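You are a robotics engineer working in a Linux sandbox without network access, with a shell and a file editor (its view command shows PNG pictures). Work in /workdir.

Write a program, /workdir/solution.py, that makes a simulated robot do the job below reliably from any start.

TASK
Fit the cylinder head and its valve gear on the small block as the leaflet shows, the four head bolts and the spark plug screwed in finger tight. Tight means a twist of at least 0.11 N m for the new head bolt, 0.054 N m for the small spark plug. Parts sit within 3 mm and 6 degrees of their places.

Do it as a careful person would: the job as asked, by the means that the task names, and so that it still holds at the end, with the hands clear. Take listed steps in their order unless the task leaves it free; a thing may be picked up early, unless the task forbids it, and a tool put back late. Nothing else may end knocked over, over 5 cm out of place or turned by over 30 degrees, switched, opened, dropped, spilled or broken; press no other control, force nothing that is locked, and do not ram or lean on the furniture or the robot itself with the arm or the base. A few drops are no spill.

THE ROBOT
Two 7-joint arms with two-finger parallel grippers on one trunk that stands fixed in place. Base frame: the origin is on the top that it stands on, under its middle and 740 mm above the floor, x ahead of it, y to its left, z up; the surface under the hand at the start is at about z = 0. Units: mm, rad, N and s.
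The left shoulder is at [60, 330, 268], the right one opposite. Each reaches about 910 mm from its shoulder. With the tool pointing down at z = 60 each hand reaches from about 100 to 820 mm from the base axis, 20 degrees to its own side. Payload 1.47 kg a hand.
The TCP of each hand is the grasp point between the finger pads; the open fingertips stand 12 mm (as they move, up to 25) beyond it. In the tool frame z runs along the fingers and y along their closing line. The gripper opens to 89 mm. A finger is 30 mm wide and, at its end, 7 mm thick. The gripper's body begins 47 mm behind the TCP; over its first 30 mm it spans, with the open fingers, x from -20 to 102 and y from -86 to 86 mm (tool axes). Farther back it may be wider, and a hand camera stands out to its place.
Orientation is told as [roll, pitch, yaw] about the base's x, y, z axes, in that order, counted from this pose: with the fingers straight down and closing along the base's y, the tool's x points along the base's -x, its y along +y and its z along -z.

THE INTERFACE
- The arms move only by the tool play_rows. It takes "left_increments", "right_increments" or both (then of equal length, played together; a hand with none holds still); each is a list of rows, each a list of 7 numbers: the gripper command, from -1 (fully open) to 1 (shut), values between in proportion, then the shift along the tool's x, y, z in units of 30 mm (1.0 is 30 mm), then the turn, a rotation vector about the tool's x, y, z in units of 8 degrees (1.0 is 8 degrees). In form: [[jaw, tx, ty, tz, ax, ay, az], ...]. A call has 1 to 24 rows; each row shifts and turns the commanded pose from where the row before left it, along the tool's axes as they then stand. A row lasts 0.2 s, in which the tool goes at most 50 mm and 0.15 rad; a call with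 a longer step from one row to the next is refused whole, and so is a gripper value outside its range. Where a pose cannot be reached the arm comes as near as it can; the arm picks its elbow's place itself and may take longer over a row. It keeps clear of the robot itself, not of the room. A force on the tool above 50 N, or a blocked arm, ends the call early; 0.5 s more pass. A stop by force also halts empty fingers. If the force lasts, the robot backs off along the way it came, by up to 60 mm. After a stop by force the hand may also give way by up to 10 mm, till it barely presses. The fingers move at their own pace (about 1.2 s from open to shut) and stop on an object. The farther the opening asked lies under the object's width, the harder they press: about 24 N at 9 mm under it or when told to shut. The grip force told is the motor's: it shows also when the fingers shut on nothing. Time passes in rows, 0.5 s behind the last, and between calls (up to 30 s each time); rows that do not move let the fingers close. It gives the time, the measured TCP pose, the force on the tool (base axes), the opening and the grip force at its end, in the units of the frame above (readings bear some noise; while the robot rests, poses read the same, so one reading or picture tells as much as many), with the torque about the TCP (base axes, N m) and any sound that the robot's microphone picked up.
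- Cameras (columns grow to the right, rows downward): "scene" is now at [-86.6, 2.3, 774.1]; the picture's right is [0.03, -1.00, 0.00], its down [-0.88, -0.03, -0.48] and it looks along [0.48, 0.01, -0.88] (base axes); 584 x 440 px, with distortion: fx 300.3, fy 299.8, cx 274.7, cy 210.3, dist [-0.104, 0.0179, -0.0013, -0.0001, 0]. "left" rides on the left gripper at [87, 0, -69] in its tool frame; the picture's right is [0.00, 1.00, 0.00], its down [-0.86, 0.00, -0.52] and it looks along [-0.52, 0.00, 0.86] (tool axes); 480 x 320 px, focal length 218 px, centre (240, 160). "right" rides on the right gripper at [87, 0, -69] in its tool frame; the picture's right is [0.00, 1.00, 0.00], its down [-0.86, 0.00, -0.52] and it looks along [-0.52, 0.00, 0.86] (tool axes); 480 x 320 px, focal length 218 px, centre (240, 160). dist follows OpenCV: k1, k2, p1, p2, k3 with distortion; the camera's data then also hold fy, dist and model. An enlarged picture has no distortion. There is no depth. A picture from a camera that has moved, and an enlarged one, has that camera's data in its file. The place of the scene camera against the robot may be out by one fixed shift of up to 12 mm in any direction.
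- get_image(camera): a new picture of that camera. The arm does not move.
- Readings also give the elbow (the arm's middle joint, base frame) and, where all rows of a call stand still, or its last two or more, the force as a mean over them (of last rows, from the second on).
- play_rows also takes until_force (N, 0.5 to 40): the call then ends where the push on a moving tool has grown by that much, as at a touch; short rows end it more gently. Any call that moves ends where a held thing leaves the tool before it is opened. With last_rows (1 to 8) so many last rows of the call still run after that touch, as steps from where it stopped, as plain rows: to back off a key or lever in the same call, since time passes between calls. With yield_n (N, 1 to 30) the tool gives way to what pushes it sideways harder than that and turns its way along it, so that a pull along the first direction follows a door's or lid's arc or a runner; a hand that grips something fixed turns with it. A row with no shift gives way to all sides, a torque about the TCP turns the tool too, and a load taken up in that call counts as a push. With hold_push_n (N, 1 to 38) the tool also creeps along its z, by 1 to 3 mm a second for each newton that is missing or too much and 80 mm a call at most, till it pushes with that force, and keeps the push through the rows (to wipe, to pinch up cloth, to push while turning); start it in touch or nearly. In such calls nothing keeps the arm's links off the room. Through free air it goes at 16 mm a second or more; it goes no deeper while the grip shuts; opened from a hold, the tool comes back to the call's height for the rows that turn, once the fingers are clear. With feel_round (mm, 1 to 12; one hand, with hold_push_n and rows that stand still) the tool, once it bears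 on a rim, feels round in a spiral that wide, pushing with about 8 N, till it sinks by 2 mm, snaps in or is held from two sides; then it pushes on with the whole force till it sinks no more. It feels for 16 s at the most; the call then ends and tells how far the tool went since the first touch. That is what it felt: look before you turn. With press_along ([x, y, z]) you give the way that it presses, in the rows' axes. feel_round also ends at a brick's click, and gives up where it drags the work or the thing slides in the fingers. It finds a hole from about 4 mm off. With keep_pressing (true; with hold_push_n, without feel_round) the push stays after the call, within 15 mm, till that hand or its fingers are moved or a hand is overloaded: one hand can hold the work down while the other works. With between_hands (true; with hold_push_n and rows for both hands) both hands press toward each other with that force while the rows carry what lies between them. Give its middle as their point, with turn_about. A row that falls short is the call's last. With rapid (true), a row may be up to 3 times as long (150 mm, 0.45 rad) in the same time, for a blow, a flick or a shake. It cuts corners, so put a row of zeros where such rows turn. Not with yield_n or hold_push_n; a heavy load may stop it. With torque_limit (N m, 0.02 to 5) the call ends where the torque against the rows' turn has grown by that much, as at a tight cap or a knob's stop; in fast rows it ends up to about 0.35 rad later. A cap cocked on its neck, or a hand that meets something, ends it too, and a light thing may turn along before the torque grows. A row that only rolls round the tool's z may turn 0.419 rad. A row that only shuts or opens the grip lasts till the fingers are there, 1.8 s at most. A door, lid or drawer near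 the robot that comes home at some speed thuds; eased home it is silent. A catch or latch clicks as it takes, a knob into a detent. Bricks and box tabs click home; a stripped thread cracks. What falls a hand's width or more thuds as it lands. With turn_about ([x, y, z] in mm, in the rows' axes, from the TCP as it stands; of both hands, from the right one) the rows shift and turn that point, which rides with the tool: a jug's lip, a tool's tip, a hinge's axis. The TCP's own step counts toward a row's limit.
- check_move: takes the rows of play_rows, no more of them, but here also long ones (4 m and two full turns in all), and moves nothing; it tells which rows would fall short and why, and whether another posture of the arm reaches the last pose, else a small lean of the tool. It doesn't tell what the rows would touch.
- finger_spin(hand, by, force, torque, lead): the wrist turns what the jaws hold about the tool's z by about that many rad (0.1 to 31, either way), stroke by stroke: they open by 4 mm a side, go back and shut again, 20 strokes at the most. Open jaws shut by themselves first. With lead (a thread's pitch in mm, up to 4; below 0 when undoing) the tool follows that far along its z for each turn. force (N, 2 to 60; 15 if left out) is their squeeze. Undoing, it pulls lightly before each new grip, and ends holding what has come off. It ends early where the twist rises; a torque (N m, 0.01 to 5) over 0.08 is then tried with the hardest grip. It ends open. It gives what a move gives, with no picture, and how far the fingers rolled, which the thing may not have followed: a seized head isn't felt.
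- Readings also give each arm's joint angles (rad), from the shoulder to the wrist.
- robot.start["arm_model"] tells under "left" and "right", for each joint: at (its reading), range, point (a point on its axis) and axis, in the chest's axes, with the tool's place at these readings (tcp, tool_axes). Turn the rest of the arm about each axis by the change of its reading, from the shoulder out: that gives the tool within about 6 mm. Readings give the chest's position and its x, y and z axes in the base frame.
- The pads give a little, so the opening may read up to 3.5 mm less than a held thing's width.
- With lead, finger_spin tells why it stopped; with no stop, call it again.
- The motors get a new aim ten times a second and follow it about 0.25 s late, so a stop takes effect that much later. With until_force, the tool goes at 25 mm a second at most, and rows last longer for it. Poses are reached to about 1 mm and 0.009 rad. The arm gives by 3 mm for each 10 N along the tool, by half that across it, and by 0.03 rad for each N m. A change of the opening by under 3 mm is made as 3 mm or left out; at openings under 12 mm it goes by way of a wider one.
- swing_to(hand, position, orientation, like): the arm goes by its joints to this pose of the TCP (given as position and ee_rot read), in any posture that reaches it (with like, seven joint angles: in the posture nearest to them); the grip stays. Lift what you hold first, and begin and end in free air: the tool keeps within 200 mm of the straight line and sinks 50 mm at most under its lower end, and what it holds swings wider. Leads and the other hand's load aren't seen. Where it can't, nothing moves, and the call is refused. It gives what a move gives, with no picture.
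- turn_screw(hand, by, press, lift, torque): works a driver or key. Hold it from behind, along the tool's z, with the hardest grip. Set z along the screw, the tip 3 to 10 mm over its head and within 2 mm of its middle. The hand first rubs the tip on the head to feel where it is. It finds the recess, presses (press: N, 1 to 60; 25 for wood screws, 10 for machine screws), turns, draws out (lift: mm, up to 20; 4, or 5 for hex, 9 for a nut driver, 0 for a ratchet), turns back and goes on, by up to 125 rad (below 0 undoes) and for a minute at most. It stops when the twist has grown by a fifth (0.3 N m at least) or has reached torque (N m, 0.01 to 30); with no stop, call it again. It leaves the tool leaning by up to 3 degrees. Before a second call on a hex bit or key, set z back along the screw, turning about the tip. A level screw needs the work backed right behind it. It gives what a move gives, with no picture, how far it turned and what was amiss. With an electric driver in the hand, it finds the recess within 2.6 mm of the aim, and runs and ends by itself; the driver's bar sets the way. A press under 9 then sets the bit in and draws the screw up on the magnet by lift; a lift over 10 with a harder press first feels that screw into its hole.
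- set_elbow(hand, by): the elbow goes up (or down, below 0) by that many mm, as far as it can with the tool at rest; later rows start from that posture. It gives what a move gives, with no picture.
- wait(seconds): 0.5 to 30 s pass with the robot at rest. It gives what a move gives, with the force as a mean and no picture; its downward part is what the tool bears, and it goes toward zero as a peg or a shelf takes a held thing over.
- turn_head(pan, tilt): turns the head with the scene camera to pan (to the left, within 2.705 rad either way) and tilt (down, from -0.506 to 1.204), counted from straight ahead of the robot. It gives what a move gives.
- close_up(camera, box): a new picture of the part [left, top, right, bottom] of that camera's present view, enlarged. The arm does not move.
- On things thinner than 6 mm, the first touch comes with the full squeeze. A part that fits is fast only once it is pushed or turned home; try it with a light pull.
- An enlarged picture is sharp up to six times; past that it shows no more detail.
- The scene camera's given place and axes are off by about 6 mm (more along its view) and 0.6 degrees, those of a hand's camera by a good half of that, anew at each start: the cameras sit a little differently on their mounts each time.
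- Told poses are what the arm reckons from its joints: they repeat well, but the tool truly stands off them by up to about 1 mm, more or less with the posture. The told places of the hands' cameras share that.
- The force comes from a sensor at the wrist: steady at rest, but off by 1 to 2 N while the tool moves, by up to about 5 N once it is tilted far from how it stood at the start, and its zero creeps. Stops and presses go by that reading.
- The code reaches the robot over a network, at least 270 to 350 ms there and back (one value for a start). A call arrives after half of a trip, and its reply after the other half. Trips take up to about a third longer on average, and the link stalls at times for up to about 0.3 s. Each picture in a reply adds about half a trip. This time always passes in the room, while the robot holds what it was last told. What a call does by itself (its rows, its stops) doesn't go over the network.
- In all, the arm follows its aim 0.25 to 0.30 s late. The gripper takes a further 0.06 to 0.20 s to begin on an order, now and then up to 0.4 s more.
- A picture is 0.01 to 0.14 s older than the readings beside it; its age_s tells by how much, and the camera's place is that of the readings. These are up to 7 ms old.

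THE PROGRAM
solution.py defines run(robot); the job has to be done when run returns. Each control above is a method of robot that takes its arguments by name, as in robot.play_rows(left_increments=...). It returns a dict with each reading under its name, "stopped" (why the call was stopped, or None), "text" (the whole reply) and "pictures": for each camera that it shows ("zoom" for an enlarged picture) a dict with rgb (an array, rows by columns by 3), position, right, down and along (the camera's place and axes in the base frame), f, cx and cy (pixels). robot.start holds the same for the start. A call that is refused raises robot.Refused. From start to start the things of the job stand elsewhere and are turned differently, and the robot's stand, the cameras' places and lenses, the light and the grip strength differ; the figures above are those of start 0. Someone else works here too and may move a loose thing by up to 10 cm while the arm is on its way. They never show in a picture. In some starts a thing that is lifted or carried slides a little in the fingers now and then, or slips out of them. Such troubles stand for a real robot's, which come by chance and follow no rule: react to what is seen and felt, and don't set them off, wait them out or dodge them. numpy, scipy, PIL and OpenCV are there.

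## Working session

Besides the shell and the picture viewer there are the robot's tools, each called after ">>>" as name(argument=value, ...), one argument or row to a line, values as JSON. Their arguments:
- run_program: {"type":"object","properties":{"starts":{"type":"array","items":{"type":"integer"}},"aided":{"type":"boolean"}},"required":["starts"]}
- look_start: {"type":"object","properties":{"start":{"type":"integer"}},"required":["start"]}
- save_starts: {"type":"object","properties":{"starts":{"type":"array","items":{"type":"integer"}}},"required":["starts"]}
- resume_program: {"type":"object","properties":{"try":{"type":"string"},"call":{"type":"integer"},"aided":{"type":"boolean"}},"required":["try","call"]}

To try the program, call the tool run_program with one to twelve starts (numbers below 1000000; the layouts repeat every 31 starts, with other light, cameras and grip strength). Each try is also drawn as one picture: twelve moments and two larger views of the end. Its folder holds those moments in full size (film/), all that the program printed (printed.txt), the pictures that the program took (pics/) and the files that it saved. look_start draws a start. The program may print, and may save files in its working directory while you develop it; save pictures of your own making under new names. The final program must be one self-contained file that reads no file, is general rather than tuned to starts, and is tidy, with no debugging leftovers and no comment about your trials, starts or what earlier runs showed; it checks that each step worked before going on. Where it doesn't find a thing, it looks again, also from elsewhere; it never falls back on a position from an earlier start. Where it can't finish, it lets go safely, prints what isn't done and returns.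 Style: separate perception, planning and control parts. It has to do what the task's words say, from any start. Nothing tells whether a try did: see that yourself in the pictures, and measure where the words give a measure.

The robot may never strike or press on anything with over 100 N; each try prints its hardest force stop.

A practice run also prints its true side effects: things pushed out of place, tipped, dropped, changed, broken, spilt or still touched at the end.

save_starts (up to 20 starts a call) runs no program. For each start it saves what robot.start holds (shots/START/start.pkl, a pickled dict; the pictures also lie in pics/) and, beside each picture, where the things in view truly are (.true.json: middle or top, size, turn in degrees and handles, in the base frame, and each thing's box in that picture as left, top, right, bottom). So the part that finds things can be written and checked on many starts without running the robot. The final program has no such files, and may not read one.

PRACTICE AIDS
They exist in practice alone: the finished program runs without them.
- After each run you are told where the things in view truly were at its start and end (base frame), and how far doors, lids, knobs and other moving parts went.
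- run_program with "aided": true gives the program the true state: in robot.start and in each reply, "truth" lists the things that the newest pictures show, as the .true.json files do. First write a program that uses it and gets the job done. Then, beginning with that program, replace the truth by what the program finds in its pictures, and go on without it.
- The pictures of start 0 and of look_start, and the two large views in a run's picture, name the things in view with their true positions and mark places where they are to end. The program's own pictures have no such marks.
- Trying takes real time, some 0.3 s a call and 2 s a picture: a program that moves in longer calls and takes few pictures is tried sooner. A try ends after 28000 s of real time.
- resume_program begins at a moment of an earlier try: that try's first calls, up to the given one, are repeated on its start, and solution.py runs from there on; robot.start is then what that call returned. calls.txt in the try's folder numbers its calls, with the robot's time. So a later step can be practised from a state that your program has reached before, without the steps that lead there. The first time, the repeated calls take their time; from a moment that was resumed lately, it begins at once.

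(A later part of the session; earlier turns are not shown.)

>>> run_program(
  starts=[18,10,20,7,19,3,2,4,5,37,42,44],
  aided=true,
)

```text
start 18: the program ran to its end; ended at 3029 s after 2868 calls; force stops 0; side effects: none; picture: runs/030_start18/film.png
truly, at the start (base frame, mm): head dowel middle [323.0, -44.0, 20.0], turned 43.0 degrees; head gasket middle [389.0, 224.0, 15.0], turned -84.0 degrees; small cylinder head middle [73.0, 206.0, 23.0], turned -170.0 degrees; valve spring middle [309.0, -341.0, 11.0], turned -80.0 degrees; bucket tappet middle [560.0, -120.0, 8.0], turned -47.0 degrees; valve spring middle [475.0, -333.0, 11.0], turned -178.0 degrees; bucket tappet middle [290.0, -195.0, 8.0], turned 106.0 degrees; short camshaft middle [441.0, 490.0, 17.0], turned -110.0 degrees; camshaft cap middle [204.0, 342.0, 7.0], turned -83.0 degrees; camshaft cap middle [220.0, 159.0, 7.0], turned -51.0 degrees; head washer middle [365.0, -159.0, 16.0], turned -101.0 degrees; head washer middle [358.0, -200.0, 16.0], turned -101.0 degrees; head washer middle [350.0, -241.0, 16.0], turned -101.0 degrees; head washer middle [342.0, -282.0, 16.0], turned -101.0 degrees; new head bolt middle [435.0, -143.0, 49.0], turned -90.0 degrees; new head bolt middle [435.0, -191.0, 49.0], turned -73.0 degrees
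truly, at the end (base frame, mm): head gasket middle [284.0, 30.0, 81.0], turned -90.0 degrees; small cylinder head middle [73.0, 206.0, 23.0], turned -170.0 degrees; valve spring middle [309.0, -341.0, 11.0], turned -80.0 degrees; bucket tappet middle [560.0, -120.0, 8.0], turned -47.0 degrees; valve spring middle [475.0, -333.0, 11.0], turned -178.0 degrees; bucket tappet middle [290.0, -195.0, 8.0], turned 106.0 degrees; short camshaft middle [441.0, 490.0, 17.0], turned -110.0 degrees; camshaft cap middle [204.0, 342.0, 7.0], turned -83.0 degrees; camshaft cap middle [220.0, 159.0, 7.0], turned -51.0 degrees; head washer middle [365.0, -159.0, 16.0], turned -101.0 degrees; head washer middle [358.0, -200.0, 16.0], turned -101.0 degrees; head washer middle [350.0, -241.0, 16.0], turned -101.0 degrees; head washer middle [342.0, -282.0, 16.0], turned -101.0 degrees; new head bolt middle [435.0, -143.0, 49.0], turned -90.0 degrees; new head bolt middle [435.0, -191.0, 49.0], turned -73.0 degrees; new head bolt middle [435.0, -239.0, 49.0], turned -56.0 degrees
Trying again: no way to take the head.
Trying again: no way to take the head.
Trying again: no way to take the head.
Trying again: no way to take the head.
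Trying again: no way to take the head.
Trying again: no way to take the head.
Trying again: no way to take the head.
Trying again: no way to take the head.
Trying again: no way to take the head.
Trying again: no way to take the head.
Stopped: the head could not be fitted. Not done: fit a head; fit a spring; fit a spring; fit a tappet; fit a tappet; fit a camshaft; fit a cap; fit a cap; fit a washer; fit a washer; fit a washer; fit a washer; fit a bolt; fit a bolt; fit a bolt; fit a bolt; fit a plug.

start 10: the program ran to its end; ended at 2142 s after 894 calls; force stops 0; side effects: none; picture: runs/030_start10/film.png
truly, at the start (base frame, mm): head dowel middle [445.0, -204.0, 12.0], turned -122.0 degrees; head dowel middle [472.0, -652.0, 12.0], turned 51.0 degrees; head gasket middle [431.0, 5.0, 15.0], turned -80.0 degrees; small cylinder head middle [123.0, -80.0, 23.0], turned 67.0 degrees; valve spring middle [197.0, -269.0, 11.0], turned -85.0 degrees; bucket tappet middle [560.0, -568.0, 8.0], turned -76.0 degrees; valve spring middle [238.0, -222.0, 11.0], turned 124.0 degrees; short camshaft middle [218.0, 208.0, 17.0], turned -117.0 degrees; camshaft cap middle [428.0, -138.0, 7.0], turned -151.0 degrees; camshaft cap middle [570.0, 122.0, 7.0], turned -8.0 degrees; head washer middle [430.0, -361.0, 16.0], turned -98.0 degrees; head washer middle [424.0, -403.0, 16.0], turned -98.0 degrees; head washer middle [418.0, -445.0, 16.0], turned -98.0 degrees; head washer middle [413.0, -486.0, 16.0], turned -98.0 degrees; new head bolt middle [498.0, -358.0, 49.0], turned -91.0 degrees; new head bolt middle [496.0, -406.0, 49.0], turned -74.0 degrees
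truly, at the end (base frame, mm): head dowel middle [370.0, -175.0, 80.0], turned -34.0 degrees; head dowel middle [300.0, -244.0, 80.0], turned 124.0 degrees; head gasket middle [335.0, -220.0, 81.0], turned -90.0 degrees; small cylinder head middle [335.0, -219.0, 105.0], turned -90.0 degrees; valve spring middle [335.0, -233.0, 105.0], turned 112.0 degrees; bucket tappet middle [335.0, -205.0, 110.0], turned 45.0 degrees; valve spring middle [335.0, -205.0, 105.0], turned -127.0 degrees; bucket tappet middle [335.0, -233.0, 110.0], turned -179.0 degrees; short camshaft middle [335.0, -215.0, 127.0], turned -90.0 degrees; camshaft cap middle [335.0, -257.0, 135.0], turned -90.0 degrees; camshaft cap middle [335.0, -181.0, 135.0], turned 90.0 degrees; head washer middle [315.0, -182.0, 143.0], turned -75.0 degrees; head washer middle [355.0, -259.0, 143.0], turned 43.0 degrees; head washer middle [315.0, -257.0, 143.0], turned 44.0 degrees; head washer middle [355.0, -182.0, 143.0], turned -61.0 degrees; new head bolt middle [315.0, -182.0, 114.0], turned 14.0 degrees

start 20: the program ran to its end; ended at 2023 s after 856 calls; force stops 0; side effects: none; picture: runs/030_start20/film.png
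truly, at the start (base frame, mm): head dowel middle [486.0, -55.0, 12.0], turned -11.0 degrees; head gasket middle [354.0, 116.0, 15.0], turned -83.0 degrees; small cylinder head middle [192.0, 142.0, 23.0], turned 17.0 degrees; valve spring middle [432.0, -110.0, 11.0], turned -6.0 degrees; bucket tappet middle [392.0, -468.0, 8.0], turned -75.0 degrees; valve spring middle [503.0, -141.0, 11.0], turned -133.0 degrees; bucket tappet middle [173.0, -146.0, 8.0], turned -117.0 degrees; short camshaft middle [266.0, 283.0, 26.0], turned -118.0 degrees; camshaft cap middle [550.0, 217.0, 7.0], turned 42.0 degrees; camshaft cap middle [202.0, -23.0, 7.0], turned -86.0 degrees; head washer middle [431.0, -277.0, 16.0], turned -107.0 degrees; head washer middle [419.0, -317.0, 16.0], turned -107.0 degrees; head washer middle [407.0, -357.0, 16.0], turned -107.0 degrees; head washer middle [395.0, -397.0, 16.0], turned -107.0 degrees; new head bolt middle [498.0, -214.0, 49.0], turned -90.0 degrees; new head bolt middle [498.0, -262.0, 49.0], turned -73.0 degrees
truly, at the end (base frame, mm): head dowel middle [370.0, -75.0, 80.0], turned 97.0 degrees; head dowel middle [300.0, -144.0, 80.0], turned 23.0 degrees; head gasket middle [335.0, -120.0, 81.0], turned -90.0 degrees; small cylinder head middle [335.0, -120.0, 105.0], turned -90.0 degrees; valve spring middle [335.0, -106.0, 105.0], turned -101.0 degrees; bucket tappet middle [335.0, -106.0, 110.0], turned 30.0 degrees; valve spring middle [335.0, -133.0, 105.0], turned 156.0 degrees; bucket tappet middle [335.0, -134.0, 110.0], turned -86.0 degrees; short camshaft middle [335.0, -117.0, 128.0], turned -90.0 degrees; camshaft cap middle [335.0, -158.0, 135.0], turned -89.0 degrees; camshaft cap middle [335.0,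 -82.0, 135.0], turned -90.0 degrees; head washer middle [315.0, -82.0, 143.0], turned 174.0 degrees; head washer middle [355.0, -158.0, 143.0], turned -179.0 degrees; head washer middle [315.0, -158.0, 143.0], turned 178.0 degrees; new head bolt middle [315.0, -82.0, 114.0], turned 133.0 degrees; new head bolt middle [355.0, -158.0, 114.0], turned -47.0 degrees

start 7: the program ran to its end; ended at 2026 s after 860 calls; force stops 0; side effects: none; picture: runs/030_start7/film.png
truly, at the start (base frame, mm): head dowel middle [268.0, -168.0, 12.0], turned 53.0 degrees; head gasket middle [409.0, 406.0, 15.0], turned -94.0 degrees; small cylinder head middle [402.0, 601.0, 23.0], turned -43.0 degrees; bucket tappet middle [185.0, 265.0, 8.0], turned -173.0 degrees; valve spring middle [138.0, 240.0, 11.0], turned 95.0 degrees; bucket tappet middle [424.0, 237.0, 8.0], turned -127.0 degrees; head washer middle [355.0, 94.0, 16.0], turned -81.0 degrees; head washer middle [362.0, 53.0, 16.0], turned -81.0 degrees; head washer middle [368.0, 11.0, 16.0], turned -81.0 degrees; head washer middle [375.0, -30.0, 16.0], turned -81.0 degrees; new head bolt middle [447.0, 59.0, 49.0], turned -93.0 degrees; new head bolt middle [445.0, 11.0, 49.0], turned -76.0 degrees; new head bolt middle [443.0, -37.0, 49.0], turned -59.0 degrees; new head bolt middle [441.0, -85.0, 49.0], turned -42.0 degrees; small spark plug middle [278.0, -21.0, 43.0], turned -91.0 degrees; gasket rest middle [409.0, 406.0, 7.0], turned -94.0 degrees
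truly, at the end (base frame, mm): head dowel middle [250.0, 206.0, 80.0], turned -62.0 degrees; head gasket middle [285.0, 230.0, 81.0], turned -90.0 degrees; small cylinder head middle [286.0, 230.0, 105.0], turned -90.0 degrees; bucket tappet middle [286.0, 244.0, 110.0], turned -130.0 degrees; short camshaft middle [286.0, 233.0, 127.0], turned -90.0 degrees; camshaft cap middle [286.0, 192.0, 135.0], turned -89.0 degrees; camshaft cap middle [286.0, 268.0, 135.0], turned 90.0 degrees; head washer middle [265.0, 192.0, 143.0], turned 3.0 degrees; head washer middle [264.0, 268.0, 143.0], turned 149.0 degrees; new head bolt middle [265.0, 268.0, 114.0], turned -48.0 degrees; new head bolt middle [305.0, 268.0, 114.0], turned -47.0 degrees; new head bolt middle [265.0, 192.0, 114.0], turned -106.0 degrees; new head bolt middle [305.0, 192.0, 114.0], turned 9.0 degrees; small spark plug middle [259.0, 230.0, 127.0], turned -44.0 degrees; camshaft cradle middle [271.0, 580.0, 14.0], turned -89.0 degrees; pin rack middle [250.0, -705.0, 8.0], turned -90.0 degrees
Trying again: the fingers met something.
Trying again: the fingers met something.
Trying again: the spring has moved.
Trying again: the spring is not where it was.

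start 19: the program ran to its end; ended at 1751 s after 1368 calls; force stops 0; side effects: none; picture: runs/030_start19/film.png
truly, at the start (base frame, mm): head dowel middle [264.0, -34.0, 12.0], turned -59.0 degrees; head dowel middle [291.0, -348.0, 12.0], turned -75.0 degrees; head gasket middle [415.0, 255.0, 15.0], turned -105.0 degrees; small cylinder head middle [280.0, 200.0, 23.0], turned -74.0 degrees; valve spring middle [384.0, -373.0, 11.0], turned 107.0 degrees; bucket tappet middle [428.0, -59.0, 8.0], turned -25.0 degrees; valve spring middle [164.0, -90.0, 11.0], turned 23.0 degrees; bucket tappet middle [189.0, -6.0, 8.0], turned -5.0 degrees; short camshaft middle [368.0, 552.0, 17.0], turned 46.0 degrees; camshaft cap middle [227.0, 419.0, 7.0], turned -4.0 degrees; camshaft cap middle [416.0, 403.0, 7.0], turned -160.0 degrees; head washer middle [428.0, -138.0, 16.0], turned -92.0 degrees; head washer middle [426.0, -180.0, 16.0], turned -92.0 degrees; head washer middle [424.0, -222.0, 16.0], turned -92.0 degrees; head washer middle [423.0, -264.0, 16.0], turned -92.0 degrees; new head bolt middle [495.0, -178.0, 49.0], turned -93.0 degrees
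truly, at the end (base frame, mm): head dowel middle [300.0, 6.0, 80.0], turned 7.0 degrees; head gasket middle [335.0, 31.0, 81.0], turned -90.0 degrees; small cylinder head middle [336.0, 31.0, 105.0], turned -90.0 degrees; bucket tappet middle [336.0, 16.0, 110.0], turned 97.0 degrees; bucket tappet middle [335.0, 45.0, 110.0], turned 43.0 degrees; short camshaft middle [335.0, 33.0, 128.0], turned -90.0 degrees; camshaft cap middle [336.0, -9.0, 135.0], turned -90.0 degrees; camshaft cap middle [336.0, 68.0, 135.0], turned 90.0 degrees; head washer middle [356.0, 67.0, 143.0], turned 119.0 degrees; head washer middle [315.0, -8.0, 143.0], turned 90.0 degrees; head washer middle [366.0, 32.0, 103.0], turned 139.0 degrees; head washer middle [356.0, -7.0, 143.0], turned -92.0 degrees; new head bolt middle [495.0, -178.0, 49.0], turned -93.0 degrees; new head bolt middle [493.0, -226.0, 49.0], turned -76.0 degrees; new head bolt middle [490.0, -274.0, 49.0], turned -59.0 degrees; new head bolt middle [487.0, -322.0, 49.0], turned -42.0 degrees
Trying again: the spring has moved.
Trying again: the spring is not where it was.
Trying again: the tappet slipped out of the fingers.
Trying again: the washer slipped out of the fingers.
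Trying again: the washer is not where it was.
Trying again: the washer has moved.
Trying again: the washer is not where it was.
Stopped: no washer is in sight. Not done: fit a washer; fit a bolt; fit a bolt; fit a bolt; fit a bolt; fit a plug.

start 3: the program ran to its end; ended at 2017 s after 866 calls; force stops 0; side effects: none; picture: runs/030_start3/film.png
truly, at the start (base frame, mm): head dowel middle [467.0, -6.0, 12.0], turned 152.0 degrees; head dowel middle [356.0, -309.0, 12.0], turned 169.0 degrees; head gasket middle [394.0, 242.0, 15.0], turned -108.0 degrees; small cylinder head middle [172.0, -38.0, 23.0], turned 6.0 degrees; valve spring middle [198.0, 79.0, 11.0], turned -143.0 degrees; bucket tappet middle [317.0, -146.0, 8.0], turned 89.0 degrees; valve spring middle [441.0, 86.0, 11.0], turned 122.0 degrees; bucket tappet middle [349.0, -274.0, 8.0], turned -98.0 degrees; short camshaft middle [231.0, 465.0, 17.0], turned -79.0 degrees; camshaft cap middle [530.0, 394.0, 7.0], turned -74.0 degrees; camshaft cap middle [269.0, 300.0, 7.0], turned -107.0 degrees; head washer middle [414.0, -138.0, 16.0], turned -92.0 degrees; head washer middle [412.0, -180.0, 16.0], turned -92.0 degrees; head washer middle [411.0, -222.0, 16.0], turned -92.0 degrees; head washer middle [410.0, -264.0, 16.0], turned -92.0 degrees; new head bolt middle [499.0, -84.0, 49.0], turned -92.0 degrees
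truly, at the end (base frame, mm): head dowel middle [370.0, 75.0, 80.0], turned -146.0 degrees; head dowel middle [300.0, 6.0, 80.0], turned -146.0 degrees; head gasket middle [335.0, 30.0, 81.0], turned -90.0 degrees; small cylinder head middle [336.0, 30.0, 105.0], turned -90.0 degrees; bucket tappet middle [336.0, 16.0, 110.0], turned 150.0 degrees; valve spring middle [336.0, 17.0, 105.0], turned -176.0 degrees; bucket tappet middle [335.0, 44.0, 110.0], turned -21.0 degrees; short camshaft middle [336.0, 34.0, 127.0], turned -90.0 degrees; camshaft cap middle [336.0, 68.0, 135.0], turned 90.0 degrees; camshaft cap middle [336.0, -8.0, 135.0], turned 90.0 degrees; head washer middle [355.0, -9.0, 143.0], turned -7.0 degrees; head washer middle [315.0, -8.0, 143.0], turned -3.0 degrees; new head bolt middle [355.0, -8.0, 114.0], turned 9.0 degrees; new head bolt middle [315.0, -8.0, 114.0], turned 12.0 degrees; new head bolt middle [355.0, 68.0, 114.0], turned -107.0 degrees; new head bolt middle [315.0, 68.0, 114.0], turned -48.0 degrees
Trying again: the spring has moved.
Trying again: the spring is not where it was.

start 2: the program ran to its end; ended at 1912 s after 795 calls; force stops 0; side effects: none; picture: runs/030_start2/film.png
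truly, at the start (base frame, mm): head dowel middle [428.0, 192.0, 12.0], turned -41.0 degrees; head dowel middle [379.0, -101.0, 12.0], turned 125.0 degrees; head gasket middle [411.0, 388.0, 15.0], turned -72.0 degrees; small cylinder head middle [226.0, 356.0, 23.0], turned -20.0 degrees; valve spring middle [606.0, -74.0, 11.0], turned 20.0 degrees; bucket tappet middle [216.0, 151.0, 8.0], turned 69.0 degrees; valve spring middle [191.0, -48.0, 11.0], turned -168.0 degrees; bucket tappet middle [406.0, -170.0, 8.0], turned 49.0 degrees; camshaft cap middle [465.0, 642.0, 7.0], turned -37.0 degrees; camshaft cap middle [552.0, 491.0, 7.0], turned 44.0 degrees; head washer middle [421.0, 109.0, 16.0], turned -102.0 degrees; head washer middle [412.0, 68.0, 16.0], turned -102.0 degrees; head washer middle [403.0, 27.0, 16.0], turned -102.0 degrees; head washer middle [394.0, -14.0, 16.0], turned -102.0 degrees; new head bolt middle [486.0, 37.0, 49.0], turned -90.0 degrees; new head bolt middle [486.0, -11.0, 49.0], turned -73.0 degrees
truly, at the end (base frame, mm): head dowel middle [300.0, 156.0, 80.0], turned -71.0 degrees; head gasket middle [335.0, 180.0, 81.0], turned -90.0 degrees; small cylinder head middle [336.0, 180.0, 105.0], turned -90.0 degrees; bucket tappet middle [336.0, 166.0, 110.0], turned 164.0 degrees; bucket tappet middle [336.0, 194.0, 110.0], turned 16.0 degrees; short camshaft middle [335.0, 184.0, 128.0], turned -90.0 degrees; camshaft cap middle [335.0, 218.0, 135.0], turned -89.0 degrees; camshaft cap middle [336.0, 142.0, 135.0], turned -89.0 degrees; head washer middle [315.0, 218.0, 143.0], turned -179.0 degrees; head washer middle [315.0, 141.0, 143.0], turned 3.0 degrees; new head bolt middle [355.0, 142.0, 114.0], turned -107.0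 degrees; new head bolt middle [355.0, 218.0, 114.0], turned -44.0 degrees; new head bolt middle [315.0, 142.0, 114.0], turned -103.0 degrees; new head bolt middle [315.0, 218.0, 114.0], turned 12.0 degrees; small spark plug middle [309.0, 180.0, 127.0], turned -44.0 degrees; pin rack middle [300.0, -755.0, 8.0], turned -90.0 degrees

start 4: the program ran to its end; ended at 1999 s after 852 calls; force stops 0; side effects: none; picture: runs/030_start4/film.png
truly, at the start (base frame, mm): head dowel middle [294.0, 92.0, 12.0], turned -120.0 degrees; head gasket middle [395.0, 138.0, 15.0], turned -93.0 degrees; small cylinder head middle [195.0, 92.0, 23.0], turned -95.0 degrees; valve spring middle [389.0, -8.0, 11.0], turned 43.0 degrees; bucket tappet middle [260.0, -471.0, 8.0], turned -28.0 degrees; valve spring middle [430.0, -14.0, 11.0], turned -111.0 degrees; bucket tappet middle [377.0, -456.0, 8.0], turned 45.0 degrees; short camshaft middle [100.0, 184.0, 17.0], turned 168.0 degrees; camshaft cap middle [481.0, 303.0, 7.0], turned -138.0 degrees; camshaft cap middle [432.0, 249.0, 7.0], turned 84.0 degrees; head washer middle [308.0, -220.0, 16.0], turned -93.0 degrees; head washer middle [305.0, -262.0, 16.0], turned -93.0 degrees; head washer middle [303.0, -304.0, 16.0], turned -93.0 degrees; head washer middle [300.0, -346.0, 16.0], turned -93.0 degrees; new head bolt middle [450.0, -223.0, 49.0], turned -90.0 degrees; new head bolt middle [450.0, -271.0, 49.0], turned -73.0 degrees
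truly, at the end (base frame, mm): head dowel middle [320.0, -25.0, 80.0], turned -124.0 degrees; head gasket middle [285.0, -70.0, 81.0], turned -90.0 degrees; small cylinder head middle [286.0, -70.0, 105.0], turned -90.0 degrees; valve spring middle [286.0, -55.0, 105.0], turned 112.0 degrees; bucket tappet middle [286.0, -56.0, 110.0], turned 92.0 degrees; valve spring middle [286.0, -83.0, 105.0], turned -158.0 degrees; bucket tappet middle [286.0, -84.0, 110.0], turned 149.0 degrees; short camshaft middle [285.0, -67.0, 127.0], turned -90.0 degrees; camshaft cap middle [285.0, -108.0, 135.0], turned -90.0 degrees; camshaft cap middle [286.0, -32.0, 135.0], turned 90.0 degrees; head washer middle [305.0, -31.0, 143.0], turned -73.0 degrees; head washer middle [265.0, -108.0, 143.0], turned 1.0 degrees; new head bolt middle [305.0, -108.0, 114.0], turned -50.0 degrees; new head bolt middle [265.0, -108.0, 114.0], turned -46.0 degrees; new head bolt middle [265.0, -32.0, 114.0], turned -48.0 degrees; new head bolt middle [305.0, -32.0, 114.0], turned 15.0 degrees

start 5: the program ran to its end; ended at 1045 s after 557 calls; force stops 0; side effects: none; picture: runs/030_start5/film.png
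truly, at the start (base frame, mm): head dowel middle [38.0, 211.0, 12.0], turned -158.0 degrees; head dowel middle [192.0, -191.0, 12.0], turned 87.0 degrees; head gasket middle [362.0, 432.0, 15.0], turned -95.0 degrees; valve spring middle [316.0, 252.0, 11.0], turned -70.0 degrees; bucket tappet middle [385.0, 194.0, 8.0], turned -165.0 degrees; valve spring middle [308.0, 192.0, 11.0], turned 84.0 degrees; bucket tappet middle [214.0, 104.0, 8.0], turned -177.0 degrees; camshaft cap middle [335.0, 673.0, 7.0], turned -97.0 degrees; camshaft cap middle [457.0, 539.0, 7.0], turned -68.0 degrees; head washer middle [299.0, 59.0, 16.0], turned -83.0 degrees; head washer middle [304.0, 17.0, 16.0], turned -83.0 degrees; head washer middle [309.0, -24.0, 16.0], turned -83.0 degrees; head washer middle [314.0, -66.0, 16.0], turned -83.0 degrees; new head bolt middle [385.0, 86.0, 49.0], turned -88.0 degrees; new head bolt middle [387.0, 38.0, 49.0], turned -71.0 degrees; new head bolt middle [388.0, -10.0, 49.0], turned -54.0 degrees
truly, at the end (base frame, mm): head gasket middle [238.0, 228.0, 88.0], turned -94.0 degrees; small cylinder head middle [326.0, -303.0, 23.0], turned -175.0 degrees; valve spring middle [316.0, 252.0, 11.0], turned -70.0 degrees; bucket tappet middle [385.0, 194.0, 8.0], turned -165.0 degrees; valve spring middle [308.0, 192.0, 11.0], turned 84.0 degrees; bucket tappet middle [214.0, 104.0, 8.0], turned -177.0 degrees; camshaft cap middle [335.0, 673.0, 7.0], turned -97.0 degrees; camshaft cap middle [457.0, 539.0, 7.0], turned -68.0 degrees; head washer middle [299.0, 59.0, 16.0], turned -83.0 degrees; head washer middle [304.0, 17.0, 16.0], turned -83.0 degrees; head washer middle [309.0, -24.0, 16.0], turned -83.0 degrees; head washer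 middle [314.0, -66.0, 16.0], turned -83.0 degrees; new head bolt middle [385.0, 86.0, 49.0], turned -88.0 degrees; new head bolt middle [387.0, 38.0, 49.0], turned -71.0 degrees; new head bolt middle [388.0, -10.0, 49.0], turned -54.0 degrees; new head bolt middle [389.0, -58.0, 49.0], turned -37.0 degrees
Trying again: the head does not go in.
Trying again: the head does not go in.
Trying again: the head does not go in.
Trying again: the head does not go in.
Trying again: the head does not go in.
Trying again: the head does not go in.
Trying again: the head has moved.
Trying again: the head is not where it was.
Trying again: the head does not go in.
Stopped: the head could not be fitted. Not done: fit a head; fit a spring; fit a spring; fit a tappet; fit a tappet; fit a camshaft; fit a cap; fit a cap; fit a washer; fit a washer; fit a washer; fit a washer; fit a bolt; fit a bolt; fit a bolt; fit a bolt; fit a plug.

start 37: the program ran to its end; ended at 1494 s after 920 calls; force stops 0; side effects: none; picture: runs/030_start37/film.png
truly, at the start (base frame, mm): head dowel middle [392.0, 115.0, 12.0], turned 169.0 degrees; head gasket middle [377.0, 334.0, 15.0], turned -93.0 degrees; small cylinder head middle [198.0, 362.0, 23.0], turned -2.0 degrees; valve spring middle [325.0, -198.0, 11.0], turned -87.0 degrees; bucket tappet middle [202.0, 113.0, 8.0], turned 86.0 degrees; valve spring middle [261.0, 274.0, 11.0], turned -149.0 degrees; bucket tappet middle [427.0, 40.0, 8.0], turned 135.0 degrees; short camshaft middle [342.0, 473.0, 26.0], turned -110.0 degrees; camshaft cap middle [281.0, 637.0, 7.0], turned 134.0 degrees; head washer middle [374.0, -2.0, 16.0], turned -92.0 degrees; head washer middle [372.0, -44.0, 16.0], turned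 -92.0 degrees; head washer middle [370.0, -86.0, 16.0], turned -92.0 degrees; head washer middle [368.0, -127.0, 16.0], turned -92.0 degrees; new head bolt middle [440.0, -64.0, 49.0], turned -88.0 degrees; new head bolt middle [442.0, -112.0, 49.0], turned -71.0 degrees; new head bolt middle [444.0, -160.0, 49.0], turned -54.0 degrees
truly, at the end (base frame, mm): head dowel middle [250.0, 106.0, 80.0], turned 124.0 degrees; head dowel middle [320.0, 175.0, 80.0], turned 171.0 degrees; head gasket middle [285.0, 129.0, 81.0], turned -90.0 degrees; small cylinder head middle [285.0, 129.0, 105.0], turned -90.0 degrees; bucket tappet middle [285.0, 115.0, 110.0], turned -6.0 degrees; valve spring middle [285.0, 115.0, 105.0], turned -68.0 degrees; bucket tappet middle [285.0, 143.0, 110.0], turned 104.0 degrees; short camshaft middle [285.0, 132.0, 128.0], turned -90.0 degrees; camshaft cap middle [285.0, 91.0, 135.0], turned -90.0 degrees; camshaft cap middle [285.0, 167.0, 135.0], turned -90.0 degrees; head washer middle [305.0, 168.0, 143.0], turned -60.0 degrees; head washer middle [265.0, 168.0, 143.0], turned -123.0 degrees; head washer middle [305.0, 92.0, 143.0], turned 103.0 degrees; head washer middle [265.0, 92.0, 143.0], turned 106.0 degrees; new head bolt middle [305.0, 92.0, 122.0], turned -29.0 degrees; new head bolt middle [305.0, 168.0, 118.0], turned 70.0 degrees
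Trying again: the tappet has moved.
Trying again: the tappet is not where it was.
Trying again: the cap slipped out of the fingers.
Trying again: the washer slipped out of the fingers.
Trying again: the fingers met something.
Trying again: the fingers met something.
Trying again: the fingers met something.
Trying again: the fingers met something.
Trying again: the fingers met something.
Stopped: the bolt could not be tightened. Not done: fit a plug; tighten a bolt; tighten a bolt; tighten a bolt; tighten a bolt.

start 42: the program ran to its end; ended at 2386 s after 1146 calls; force stops 0; side effects: none; picture: runs/030_start42/film.png
truly, at the start (base frame, mm): head dowel middle [456.0, -22.0, 12.0], turned 47.0 degrees; head dowel middle [279.0, -420.0, 12.0], turned -176.0 degrees; head gasket middle [416.0, 89.0, 15.0], turned -121.0 degrees; small cylinder head middle [153.0, -70.0, 23.0], turned 126.0 degrees; valve spring middle [89.0, -215.0, 11.0], turned -104.0 degrees; bucket tappet middle [571.0, -422.0, 8.0], turned -65.0 degrees; valve spring middle [415.0, -109.0, 11.0], turned -102.0 degrees; bucket tappet middle [553.0, -377.0, 8.0], turned -43.0 degrees; short camshaft middle [128.0, 147.0, 17.0], turned -44.0 degrees; camshaft cap middle [458.0, 329.0, 7.0], turned 133.0 degrees; camshaft cap middle [588.0, 296.0, 7.0], turned 25.0 degrees; head washer middle [425.0, -282.0, 16.0], turned -90.0 degrees; head washer middle [425.0, -324.0, 16.0], turned -90.0 degrees; head washer middle [425.0, -366.0, 16.0], turned -90.0 degrees; head washer middle [425.0, -408.0, 16.0], turned -90.0 degrees; new head bolt middle [495.0, -283.0, 49.0], turned -91.0 degrees
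truly, at the end (base frame, mm): head dowel middle [300.0, -144.0, 80.0], turned 8.0 degrees; head gasket middle [334.0, -120.0, 81.0], turned -90.0 degrees; small cylinder head middle [335.0, -121.0, 105.0], turned -90.0 degrees; bucket tappet middle [334.0, -107.0, 110.0], turned 53.0 degrees; valve spring middle [335.0, -107.0, 105.0], turned 172.0 degrees; bucket tappet middle [335.0, -135.0, 110.0], turned 44.0 degrees; short camshaft middle [334.0, -118.0, 127.0], turned -90.0 degrees; camshaft cap middle [335.0, -83.0, 135.0], turned 91.0 degrees; camshaft cap middle [335.0, -159.0, 135.0], turned -90.0 degrees; head washer middle [315.0, -82.0, 143.0], turned 157.0 degrees; head washer middle [315.0, -159.0, 143.0], turned 45.0 degrees; new head bolt middle [315.0, -158.0, 114.0], turned -43.0 degrees; new head bolt middle [355.0, -158.0, 114.0], turned -107.0 degrees; new head bolt middle [315.0, -82.0, 114.0], turned 14.0 degrees; new head bolt middle [355.0, -82.0, 114.0], turned 15.0 degrees; small spark plug middle [308.0, -121.0, 127.0], turned -42.0 degrees
Trying again: the spring slipped out of the fingers.
Trying again: the spring slipped out of the fingers.
Trying again: the fingers met something.
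Trying again: no way to take the spring.
Trying again: the washer slipped out of the fingers.

start 44: the program ran to its end; ended at 2158 s after 922 calls; force stops 0; side effects: none; picture: runs/030_start44/film.png
truly, at the start (base frame, mm): head dowel middle [267.0, -126.0, 12.0], turned 115.0 degrees; head dowel middle [474.0, -356.0, 12.0], turned 75.0 degrees; head gasket middle [430.0, 235.0, 15.0], turned -90.0 degrees; small cylinder head middle [308.0, 285.0, 23.0], turned -5.0 degrees; valve spring middle [153.0, 68.0, 11.0], turned -106.0 degrees; bucket tappet middle [215.0, -118.0, 8.0], turned -91.0 degrees; valve spring middle [202.0, 29.0, 11.0], turned 145.0 degrees; bucket tappet middle [165.0, -279.0, 8.0], turned 103.0 degrees; short camshaft middle [221.0, 238.0, 17.0], turned -90.0 degrees; camshaft cap middle [223.0, 465.0, 7.0], turned 131.0 degrees; head washer middle [388.0, -183.0, 16.0], turned -79.0 degrees; head washer middle [396.0, -224.0, 16.0], turned -79.0 degrees; head washer middle [403.0, -266.0, 16.0], turned -79.0 degrees; head washer middle [411.0, -307.0, 16.0], turned -79.0 degrees; new head bolt middle [500.0, -123.0, 49.0], turned -90.0 degrees; new head bolt middle [500.0, -171.0, 49.0], turned -73.0 degrees
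truly, at the end (base frame, mm): head dowel middle [370.0, 75.0, 80.0], turned 124.0 degrees; head dowel middle [300.0, 6.0, 80.0], turned 124.0 degrees; head gasket middle [335.0, 30.0, 81.0], turned -90.0 degrees; small cylinder head middle [334.0, 30.0, 105.0], turned -91.0 degrees; bucket tappet middle [334.0, 44.0, 110.0], turned -75.0 degrees; bucket tappet middle [334.0, 16.0, 110.0], turned -16.0 degrees; short camshaft middle [334.0, 33.0, 127.0], turned -91.0 degrees; camshaft cap middle [334.0, -8.0, 135.0], turned -91.0 degrees; camshaft cap middle [335.0, 68.0, 135.0], turned 90.0 degrees; head washer middle [315.0, -8.0, 143.0], turned 24.0 degrees; head washer middle [355.0, 68.0, 143.0], turned -60.0 degrees; head washer middle [354.0, -8.0, 143.0], turned -1.0 degrees; new head bolt middle [315.0, 68.0, 114.0], turned -49.0 degrees; new head bolt middle [355.0, 68.0, 114.0], turned -46.0 degrees; new head bolt middle [355.0, -8.0, 114.0], turned -110.0 degrees; new head bolt middle [315.0, -8.0, 114.0], turned 13.0 degrees
Trying again: the fingers met something.
Trying again: the cap slipped out of the fingers.
Trying again: the bolt slipped out of the fingers.
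```

```bash
cd /workdir/runs; echo ==5; sed -n 1,45p 030_start5/log.txt | cut -c1-210; echo ==37; grep -n "" 030_start37/log.txt | sed -n '/way washer/,$p' | cut -c1-230 | grep -vE "confirmed|gripped|lifted" | tail -85
```

```text
==5
  88    96   92    check_move r [] at[215. 170. 181.] STOP=None | right hand would fall short: row 3 (row 3: the arm would meet the other arm; short by 27.0 mm and 0.0 rad; no clear posture reaches the last pos
  92    98   93    check_move r [] at[238. 196. 281.] STOP=None | right hand would fall short: row 6, 7, 8 (row 6: the arm would meet the other arm; short by 2.0 mm and 0.07 rad; another posture of the arm reac
  96   102   95    check_move r [] at[263. 215. 316.] STOP=None | right hand would fall short: row 1, 2, 3, 4 (row 1: the arm would meet the other arm; short by 6.0 mm and 0.0 rad; no clear posture reaches the 
  97   102   95    check_move r [] at[263. 215. 316.] STOP=None | right hand would fall short: row 1, 2, 3 (row 1: the arm would meet the other arm; short by 15.0 mm and 0.0 rad; no clear posture reaches the la
  98   102   95    check_move r [] at[263. 215. 316.] STOP=None | right hand would fall short: row 1, 2, 3, 4 (row 1: the arm would meet the other arm; short by 11.0 mm and 0.052 rad; no clear posture reaches t
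  99   102   96    check_move r [] at[263. 215. 316.] STOP=None | right hand would fall short: row 1, 2, 3, 4 (row 1: the arm would meet the other arm; short by 13.0 mm and 0.052 rad; another posture of the arm
 100   102   96    check_move r [] at[263. 215. 316.] STOP=None | right hand would fall short: row 1, 2 (row 1: the arm would meet the other arm; short by 21.0 mm and 0.0 rad; no clear posture reaches the last 
 101   102   96    check_move r [] at[263. 215. 316.] STOP=None | right hand would fall short: row 1, 2, 3, 4 (row 1: the arm would meet the other arm; short by 7.0 mm and 0.035 rad; no clear posture reaches th
 102   102   96    check_move r [] at[263. 215. 316.] STOP=None | right hand would fall short: row 1, 2, 3, 4 (row 1: the arm would meet the other arm; short by 10.0 mm and 0.052 rad; another posture of the arm
 103   102   96    check_move r [] at[263. 215. 316.] STOP=None | right hand would fall short: row 1, 2, 3, 4 (row 1: the arm would meet the other arm; short by 20.0 mm and 0.0 rad; no clear posture reaches the
 104   102   97    check_move r [] at[263. 215. 316.] STOP=None | right hand would fall short: row 1, 2, 3, 4 (row 1: the arm would meet the other arm; short by 4.0 mm and 0.035 rad; no clear posture reaches th
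 105   102   97    check_move r [] at[263. 215. 316.] STOP=None | right hand would fall short: row 1, 2, 3, 4 (row 1: the arm would meet the other arm; short by 5.0 mm and 0.035 rad; no clear posture reaches th
 126   143  367 bearings [('right', array([233.5, 230. ,   0. ]), -89.9), ('left', array([235.6, 230. ,   0. ]), -90.0)] missing [('bolt', 1)]
 132   187  385   examined #60 dowel [ 191.6 -191.5   12. ] true[0.4 0.5 0. ] t0
 134   187  393 way dowel right lean-12 hold0 tw-1 open22 g[ 4.  4. 41.] crowd0 seat tilt12
 137   192  395   confirmed #61 [ 191.6 -191.5   12. ] true[0.4 0.5 0. ] t0
 146   204  399   gripped #62 dowel [ 191.9 -191.7   12. ] w10.1 F[-0.1 -0.2 -0.3] true[ 0.1  0.7 -0. ] t0
 148   206  400   lifted #63 dowel [ 191.3 -191.9   42.8] w10.1 F[ 0.  -0.3 -0.6] true[-0.3  0.9 -0.8] t0
 150   212  403   entry #64 dowel [267.  275.1 111. ] w10.1 F[ 0.   0.  -0.8] true[ 1.  -0.1 -1. ] t0
 152   217  405   lowered left=-0.1 aside[0.  0.3]
 159   223  409   placed #67 dowel off[-0.3 -0.2  0. ] roll0.0 true[ 1.8 -0.4  0. ] t0 ok
 167   247  419   examined #68 dowel [ 38.4 210.6  12. ] true[-0.4  0.4  0. ] t0
 169   247  421 way dowel left lean-24 hold0 tw-5 open22 g[-0. -0. 43.] crowd0 seat tilt24
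 172   255  423   confirmed #69 [ 38.4 210.6  12. ] true[-0.4  0.4  0. ] t0
 181   266  427   gripped #70 dowel [ 38.7 210.5  12. ] w10.1 F[-0.6  0.2  0.4] true[ 0.3  0.5 -0. ] t1
 183   268  428   lifted #71 dowel [ 38.7 211.5  41.7] w10.1 F[-1.   0.1  0. ] true[-0.7  0.5  0.3] t1
 185   274  431   entry #72 dowel [200.6 206.3 109.3] w10.1 F[-0.8  0.2 -1. ] true[-0.6 -0.3 -0.3] t1
 189   282  434   lowered left=-0.1 aside[ 0.3 -0.3]
 196   288  437   placed #75 dowel off[-0.1 -0.1  0. ] roll0.0 true[-0.4 -0.1  0. ] t0 ok
 200   295  440   examined #76 gasket [362.5 431.6  15. ] true[-0.5  0.4  0. ] t0
 202   295  441 way gasket left lean0 hold0 tw-115 open35 g[  4. -33.  22.] crowd0 seat tilt0
 205   300  443   confirmed #77 [362.5 431.6  15. ] true[-0.5  0.4  0. ] t0
 208   305  445   gripped #78 gasket [362.2 431.6  14.9] w23.9 F[ 0.2  0.5 -0.1] true[-0.2 -2.6  0.1] t0
 210   307  446   lifted #79 gasket [362.1 431.7  44.4] w23.9 F[ 0.2  0.3 -1.5] true[-0.1 -2.7 -0.4] t0
 212   312  449   entry #80 gasket [235.  230.4 113.5] w23.9 F[ 0.   0.5 -1.5] true[-0.  -2.4  0.5] t0
 215   314  452   entry #82 gasket [235.4 229.8 110.7] w23.9 F[ 0.2  0.4 -1.3] true[ 0.6 -2.8  0.3] t0
 219   324  457   lowered left=1.4 aside[ 0.6 -0.3]
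 227   333  461   NOT SEEN #84 gasket true[-1.2 -2.8  6. ] t6
 239   346  481 SEEK gasket [236. 230.  80.] False []
 243   356  484   examined #93 head [105.7 522.9  23. ] true[-0.7  0.1  0. ] t0
 245   356  485 way head left lean0 hold0 tw14 open42 g[-5.  0. 47.] crowd0 seat tilt0
 248   361  486   confirmed #94 [105.7 522.9  23. ] true[-0.7  0.1  0. ] t0
 254   370  489   gripped #95 head [106.  522.9  23. ] w30.8 F[ 0.1 -0.8  2.2] true[-0.   0.1 -0. ] t0
 256   372  491   lifted #96 head [105.7 522.   52.7] w30.8 F[ 0.2  0.4 -6.6] true[0.3 1.  0.3] t0
 258   376  494   entry #97 head [235.8 230.7 133. ] w30.8 F[ 0.2  0.5 -6.1] true[-0.8  1.3 -0. ] t0
==37
119: 551   826  935 way washer left lean0 hold0 tw-45 open30 g[ 0.  0. 24.] crowd5 seat tilt0
123: 567   849  946   entry #182 washer [303.9 166.9 163.2] w18.0 F[ 0.9 -0.3 -0.2] true[ 0.1  1.1 -0.2] t1
124: 569   853  962   lowered left=-0.8 aside[ 0.2 -0.5]
125: 575   858  991   placed #184 washer off[ 0.3 -0.6  0. ] roll0.0 true[ 1.6  1.2 -0.5] t0 ok
126: 579   867  999   examined #185 washer [ 367.  -128.4   15.8] true[1.  1.4 0.2] t0
127: 580   867 1000    check_move l [] at[ 416. -117.  127.] STOP=None | left hand would fall short: row 2, 3 (row 2: joint 1 at its end (1 is at the shoulder); short by 9.0 mm and 0.0 rad; another posture of the arm reaches the l
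128: 588   894 1011   examined #186 washer [ 368.1 -127.6   15.8] true[-0.1  0.6  0.2] t0
129: 590   894 1013 way washer right lean0 hold1 tw130 open30 g[ 0.  0. 24.] crowd5 seat tilt0
133: 602   915 1025   entry #190 washer [263.9  91.  162.7] w17.2 F[0.4 0.2 0.3] true[0.1 0.  0.3] t0
134: 604   920 1031   lowered left=-0.4 aside[0.8 0.6]
135: 610   925 1044   placed #192 washer off[-0.6  0.6  0. ] roll0.0 true[-0.4  0.3 -0.5] t0 ok
136: 614   934 1051   examined #193 washer [371.7 -43.3  15.8] true[ 0.3 -0.7  0.2] t0
137: 616   934 1055 way washer right lean0 hold1 tw90 open30 g[ 0.  0. 24.] crowd5 seat tilt0
141: 628   953 1065    play_rows r [] at[355.   5. 140.] STOP=stopped in row 11 (right hand): the held thing left the tool; the commanded pose is now the measured one | 
142: 628   953 1065 SETBACK the washer slipped out of the fingers
143: 635   957 1069 SEEK washer [355.   5. 116.] True [array([370., -86.,  16.]), array([353., -12.,   2.])]
144: 639   966 1076   examined #201 washer [369.  -86.3  15.8] true[0.  0.3 0.2] t0
145: 641   966 1079 way washer right lean0 hold1 tw125 open30 g[ 0.  0. 24.] crowd5 seat tilt0
149: 652   987 1090   entry #205 washer [304.7  91.2 163. ] w17.2 F[-0.1  0.2  0.1] true[ 0.3 -0.2 -0. ] t0
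150: 654   992 1098   lowered left=-0.6 aside[-0.3  0.6]
151: 660   997 1111   placed #207 washer off[-0.4 -0.3  0. ] roll0.0 true[ 0.2 -0.6 -0.5] t0 ok
152: 664  1004 1114   examined #208 washer [352.6 -11.6   1.5] true[-0.6  0.6  3.5] t27
153: 666  1004 1116 way washer right lean0 hold0 tw-48 open30 g[-10.   0.  24.] crowd174 seat tilt0
155: 673  1016 1120    play_rows r ['until_force'] at[343. -12.  30.] STOP=stopped in row 7 (right hand): the force on the tool changed by as much as was asked; the commanded pose now lies on the row's line, as far along as the to
156: 674  1018 1120 SETBACK the fingers met something
157: 682  1037 1129   examined #210 washer [351.2 -11.5   1.5] true[0.8 0.5 3.5] t27
158: 684  1037 1131 way washer left lean0 hold0 tw51 open30 g[-10.   0.  24.] crowd54 seat tilt0
160: 691  1049 1138    play_rows l ['until_force'] at[341. -11.  30.] STOP=stopped in row 8 (left hand): the force on the tool changed by as much as was asked; the commanded pose now lies on the row's line, as far along as the too
161: 692  1051 1139 SETBACK the fingers met something
162: 697  1061 1143   examined #212 washer [351.2 -11.9   1.5] true[ 0.8 -0.1  3.5] t26
163: 699  1061 1144 way washer left lean0 hold0 tw-129 open30 g[-10.   0.  24.] crowd54 seat tilt0
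165: 704  1070 1148    play_rows l ['until_force'] at[340. -12.  30.] STOP=stopped in row 9 (left hand): the force on the tool changed by as much as was asked; the commanded pose now lies on the row's line, as far along as the too
166: 705  1072 1148 SETBACK the fingers met something
167: 713  1095 1157   examined #214 washer [351.4 -11.7   1.7] true[ 0.6 -0.3  3.3] t25
168: 715  1095 1159 way washer right lean0 hold0 tw131 open30 g[-10.   0.  24.] crowd42 seat tilt0
170: 720  1104 1163    play_rows r ['until_force'] at[342. -11.  30.] STOP=stopped in row 8 (right hand): the force on the tool changed by as much as was asked; the commanded pose now lies on the row's line, as far along as the to
171: 721  1106 1163 SETBACK the fingers met something
172: 726  1117 1169   examined #216 washer [352.1 -11.9   1.7] true[-0.1 -0.1  3.3] t24
173: 728  1117 1171 way washer right lean12 hold0 tw132 open30 g[-5.  0. 27.] crowd174 seat tilt12
175: 734  1134 1177    play_rows r ['until_force'] at[348. -11.  33.] STOP=stopped in row 8 (right hand): the force on the tool changed by as much as was asked; the commanded pose now lies on the row's line, as far along as the to
176: 735  1136 1177 SETBACK the fingers met something
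177: 743  1157 1186   examined #218 washer [350.9 -12.    1.7] true[ 0.1 -0.   3.3] t24
178: 745  1157 1188 way washer left lean0 hold0 tw51 open30 g[-10.   0.  24.] crowd42 seat tilt0
182: 756  1178 1198   entry #222 washer [264.1 166.6 163.5] w17.6 F[ 0.4 -0.2 -0.4] true[0.9 0.4 3.5] t24
183: 758  1182 1210   lowered left=-1.0 aside[ 0.3 -0.3]
184: 764  1188 1234   placed #224 washer off[0.  1.8 0. ] roll0.0 true[ 0.1  0.6 -0.5] t0 ok
185: 768  1194 1237   examined #225 bolt [ 440.1 -112.3   48.5] true[1.9 0.3 0.5] t0
186: 770  1194 1238 way bolt left lean0 hold0 tw7 open26 g[  0.   0. 102.] crowd0 seat tilt0
190: 783  1214 1247   entry #229 bolt [304.7 165.9 206.4] w14.1 F[ 0.2 -0.3 -0.6] true[0.3 0.1 0.6] t0
191: 786  1225 1261   lowered left=-0.0 aside[0.2 0.6]
192: 792  1230 1265   placed #231 bolt off[-0.1  0.1  0. ] roll0.0 true[ 1.   1.4 -0.5] t0 ok
193: 796  1236 1267   examined #232 bolt [ 443.9 -208.2   48.5] true?
194: 798  1236 1268 way bolt left lean0 hold0 tw-18 open26 g[  0.   0. 102.] crowd0 seat tilt0
198: 810  1255 1276   entry #236 bolt [264.7  91.4 204.6] w14.1 F[ 0.4 -0.7 -0.5] true?
199: 814  1269 1291   lowered left=3.6 aside[0.2 0.6]
200: 820  1274 1295   placed #238 bolt off[-0.5  0.3  0. ] roll0.0 true? ok
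201: 824  1279 1297   examined #239 bolt [437.9 -64.6  48.5] true[2.1 0.6 0.5] t0
202: 826  1279 1298 way bolt left lean0 hold0 tw-16 open26 g[  0.   0. 102.] crowd0 seat tilt0
206: 839  1299 1307   entry #243 bolt [303.2  90.9 206.1] w14.1 F[ 0.4 -0.4  0.1] true[-0.2  0.1 -3.1] t0
207: 843  1313 1348   lowered left=1.3 aside[0.8 1.3]
208: 849  1319 1352   placed #245 bolt off[-0.6 -0.2  0. ] roll0.0 true[ 1.2  0.5 -0.5] t0 ok
209: 853  1324 1354   examined #246 bolt [ 442.6 -159.8   48.5] true[ 1.4 -0.2  0.5] t0
210: 855  1324 1354 way bolt left lean0 hold0 tw24 open26 g[  0.   0. 102.] crowd0 seat tilt0
214: 869  1346 1365   entry #250 bolt [264.8 167.5 205. ] w14.1 F[ 0.8 -1.  -0.9] true?
215: 872  1358 1395   lowered left=0.3 aside[-0.4  0.7]
216: 878  1363 1399   placed #252 bolt off[-0.3  0.4  0. ] roll0.0 true[ 0.4  0.8 -0.5] t0 ok
217: 889  1440 1433    finger_spin l [] at[305. 167. 185.] STOP=the grip shut on nothing | fingers rolled: 16.232
218: 889  1440 1433   screwed (False, np.float64(0.29999999999998295))
219: 898  1455 1440    finger_spin l [] at[304. 167. 184.] STOP=the jaws are shut, and hold nothing | fingers rolled: 0.0
220: 898  1455 1440   screwed (False, np.float64(0.0))
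221: 907  1469 1446    finger_spin l [] at[304. 167. 184.] STOP=the jaws are shut, and hold nothing | fingers rolled: 0.0
222: 907  1469 1446   screwed (False, np.float64(-0.09999999999999432))
223: 917  1484 1452    finger_spin l [] at[305. 166. 184.] STOP=the jaws are shut, and hold nothing | fingers rolled: 0.0
224: 917  1484 1452   screwed (False, np.float64(0.0))
225: 918  1486 1453 DEFEAT the bolt could not be tightened
226: 920  1494 1456 END ['fit a plug', 'tighten a bolt', 'tighten a bolt', 'tighten a bolt', 'tighten a bolt']
```

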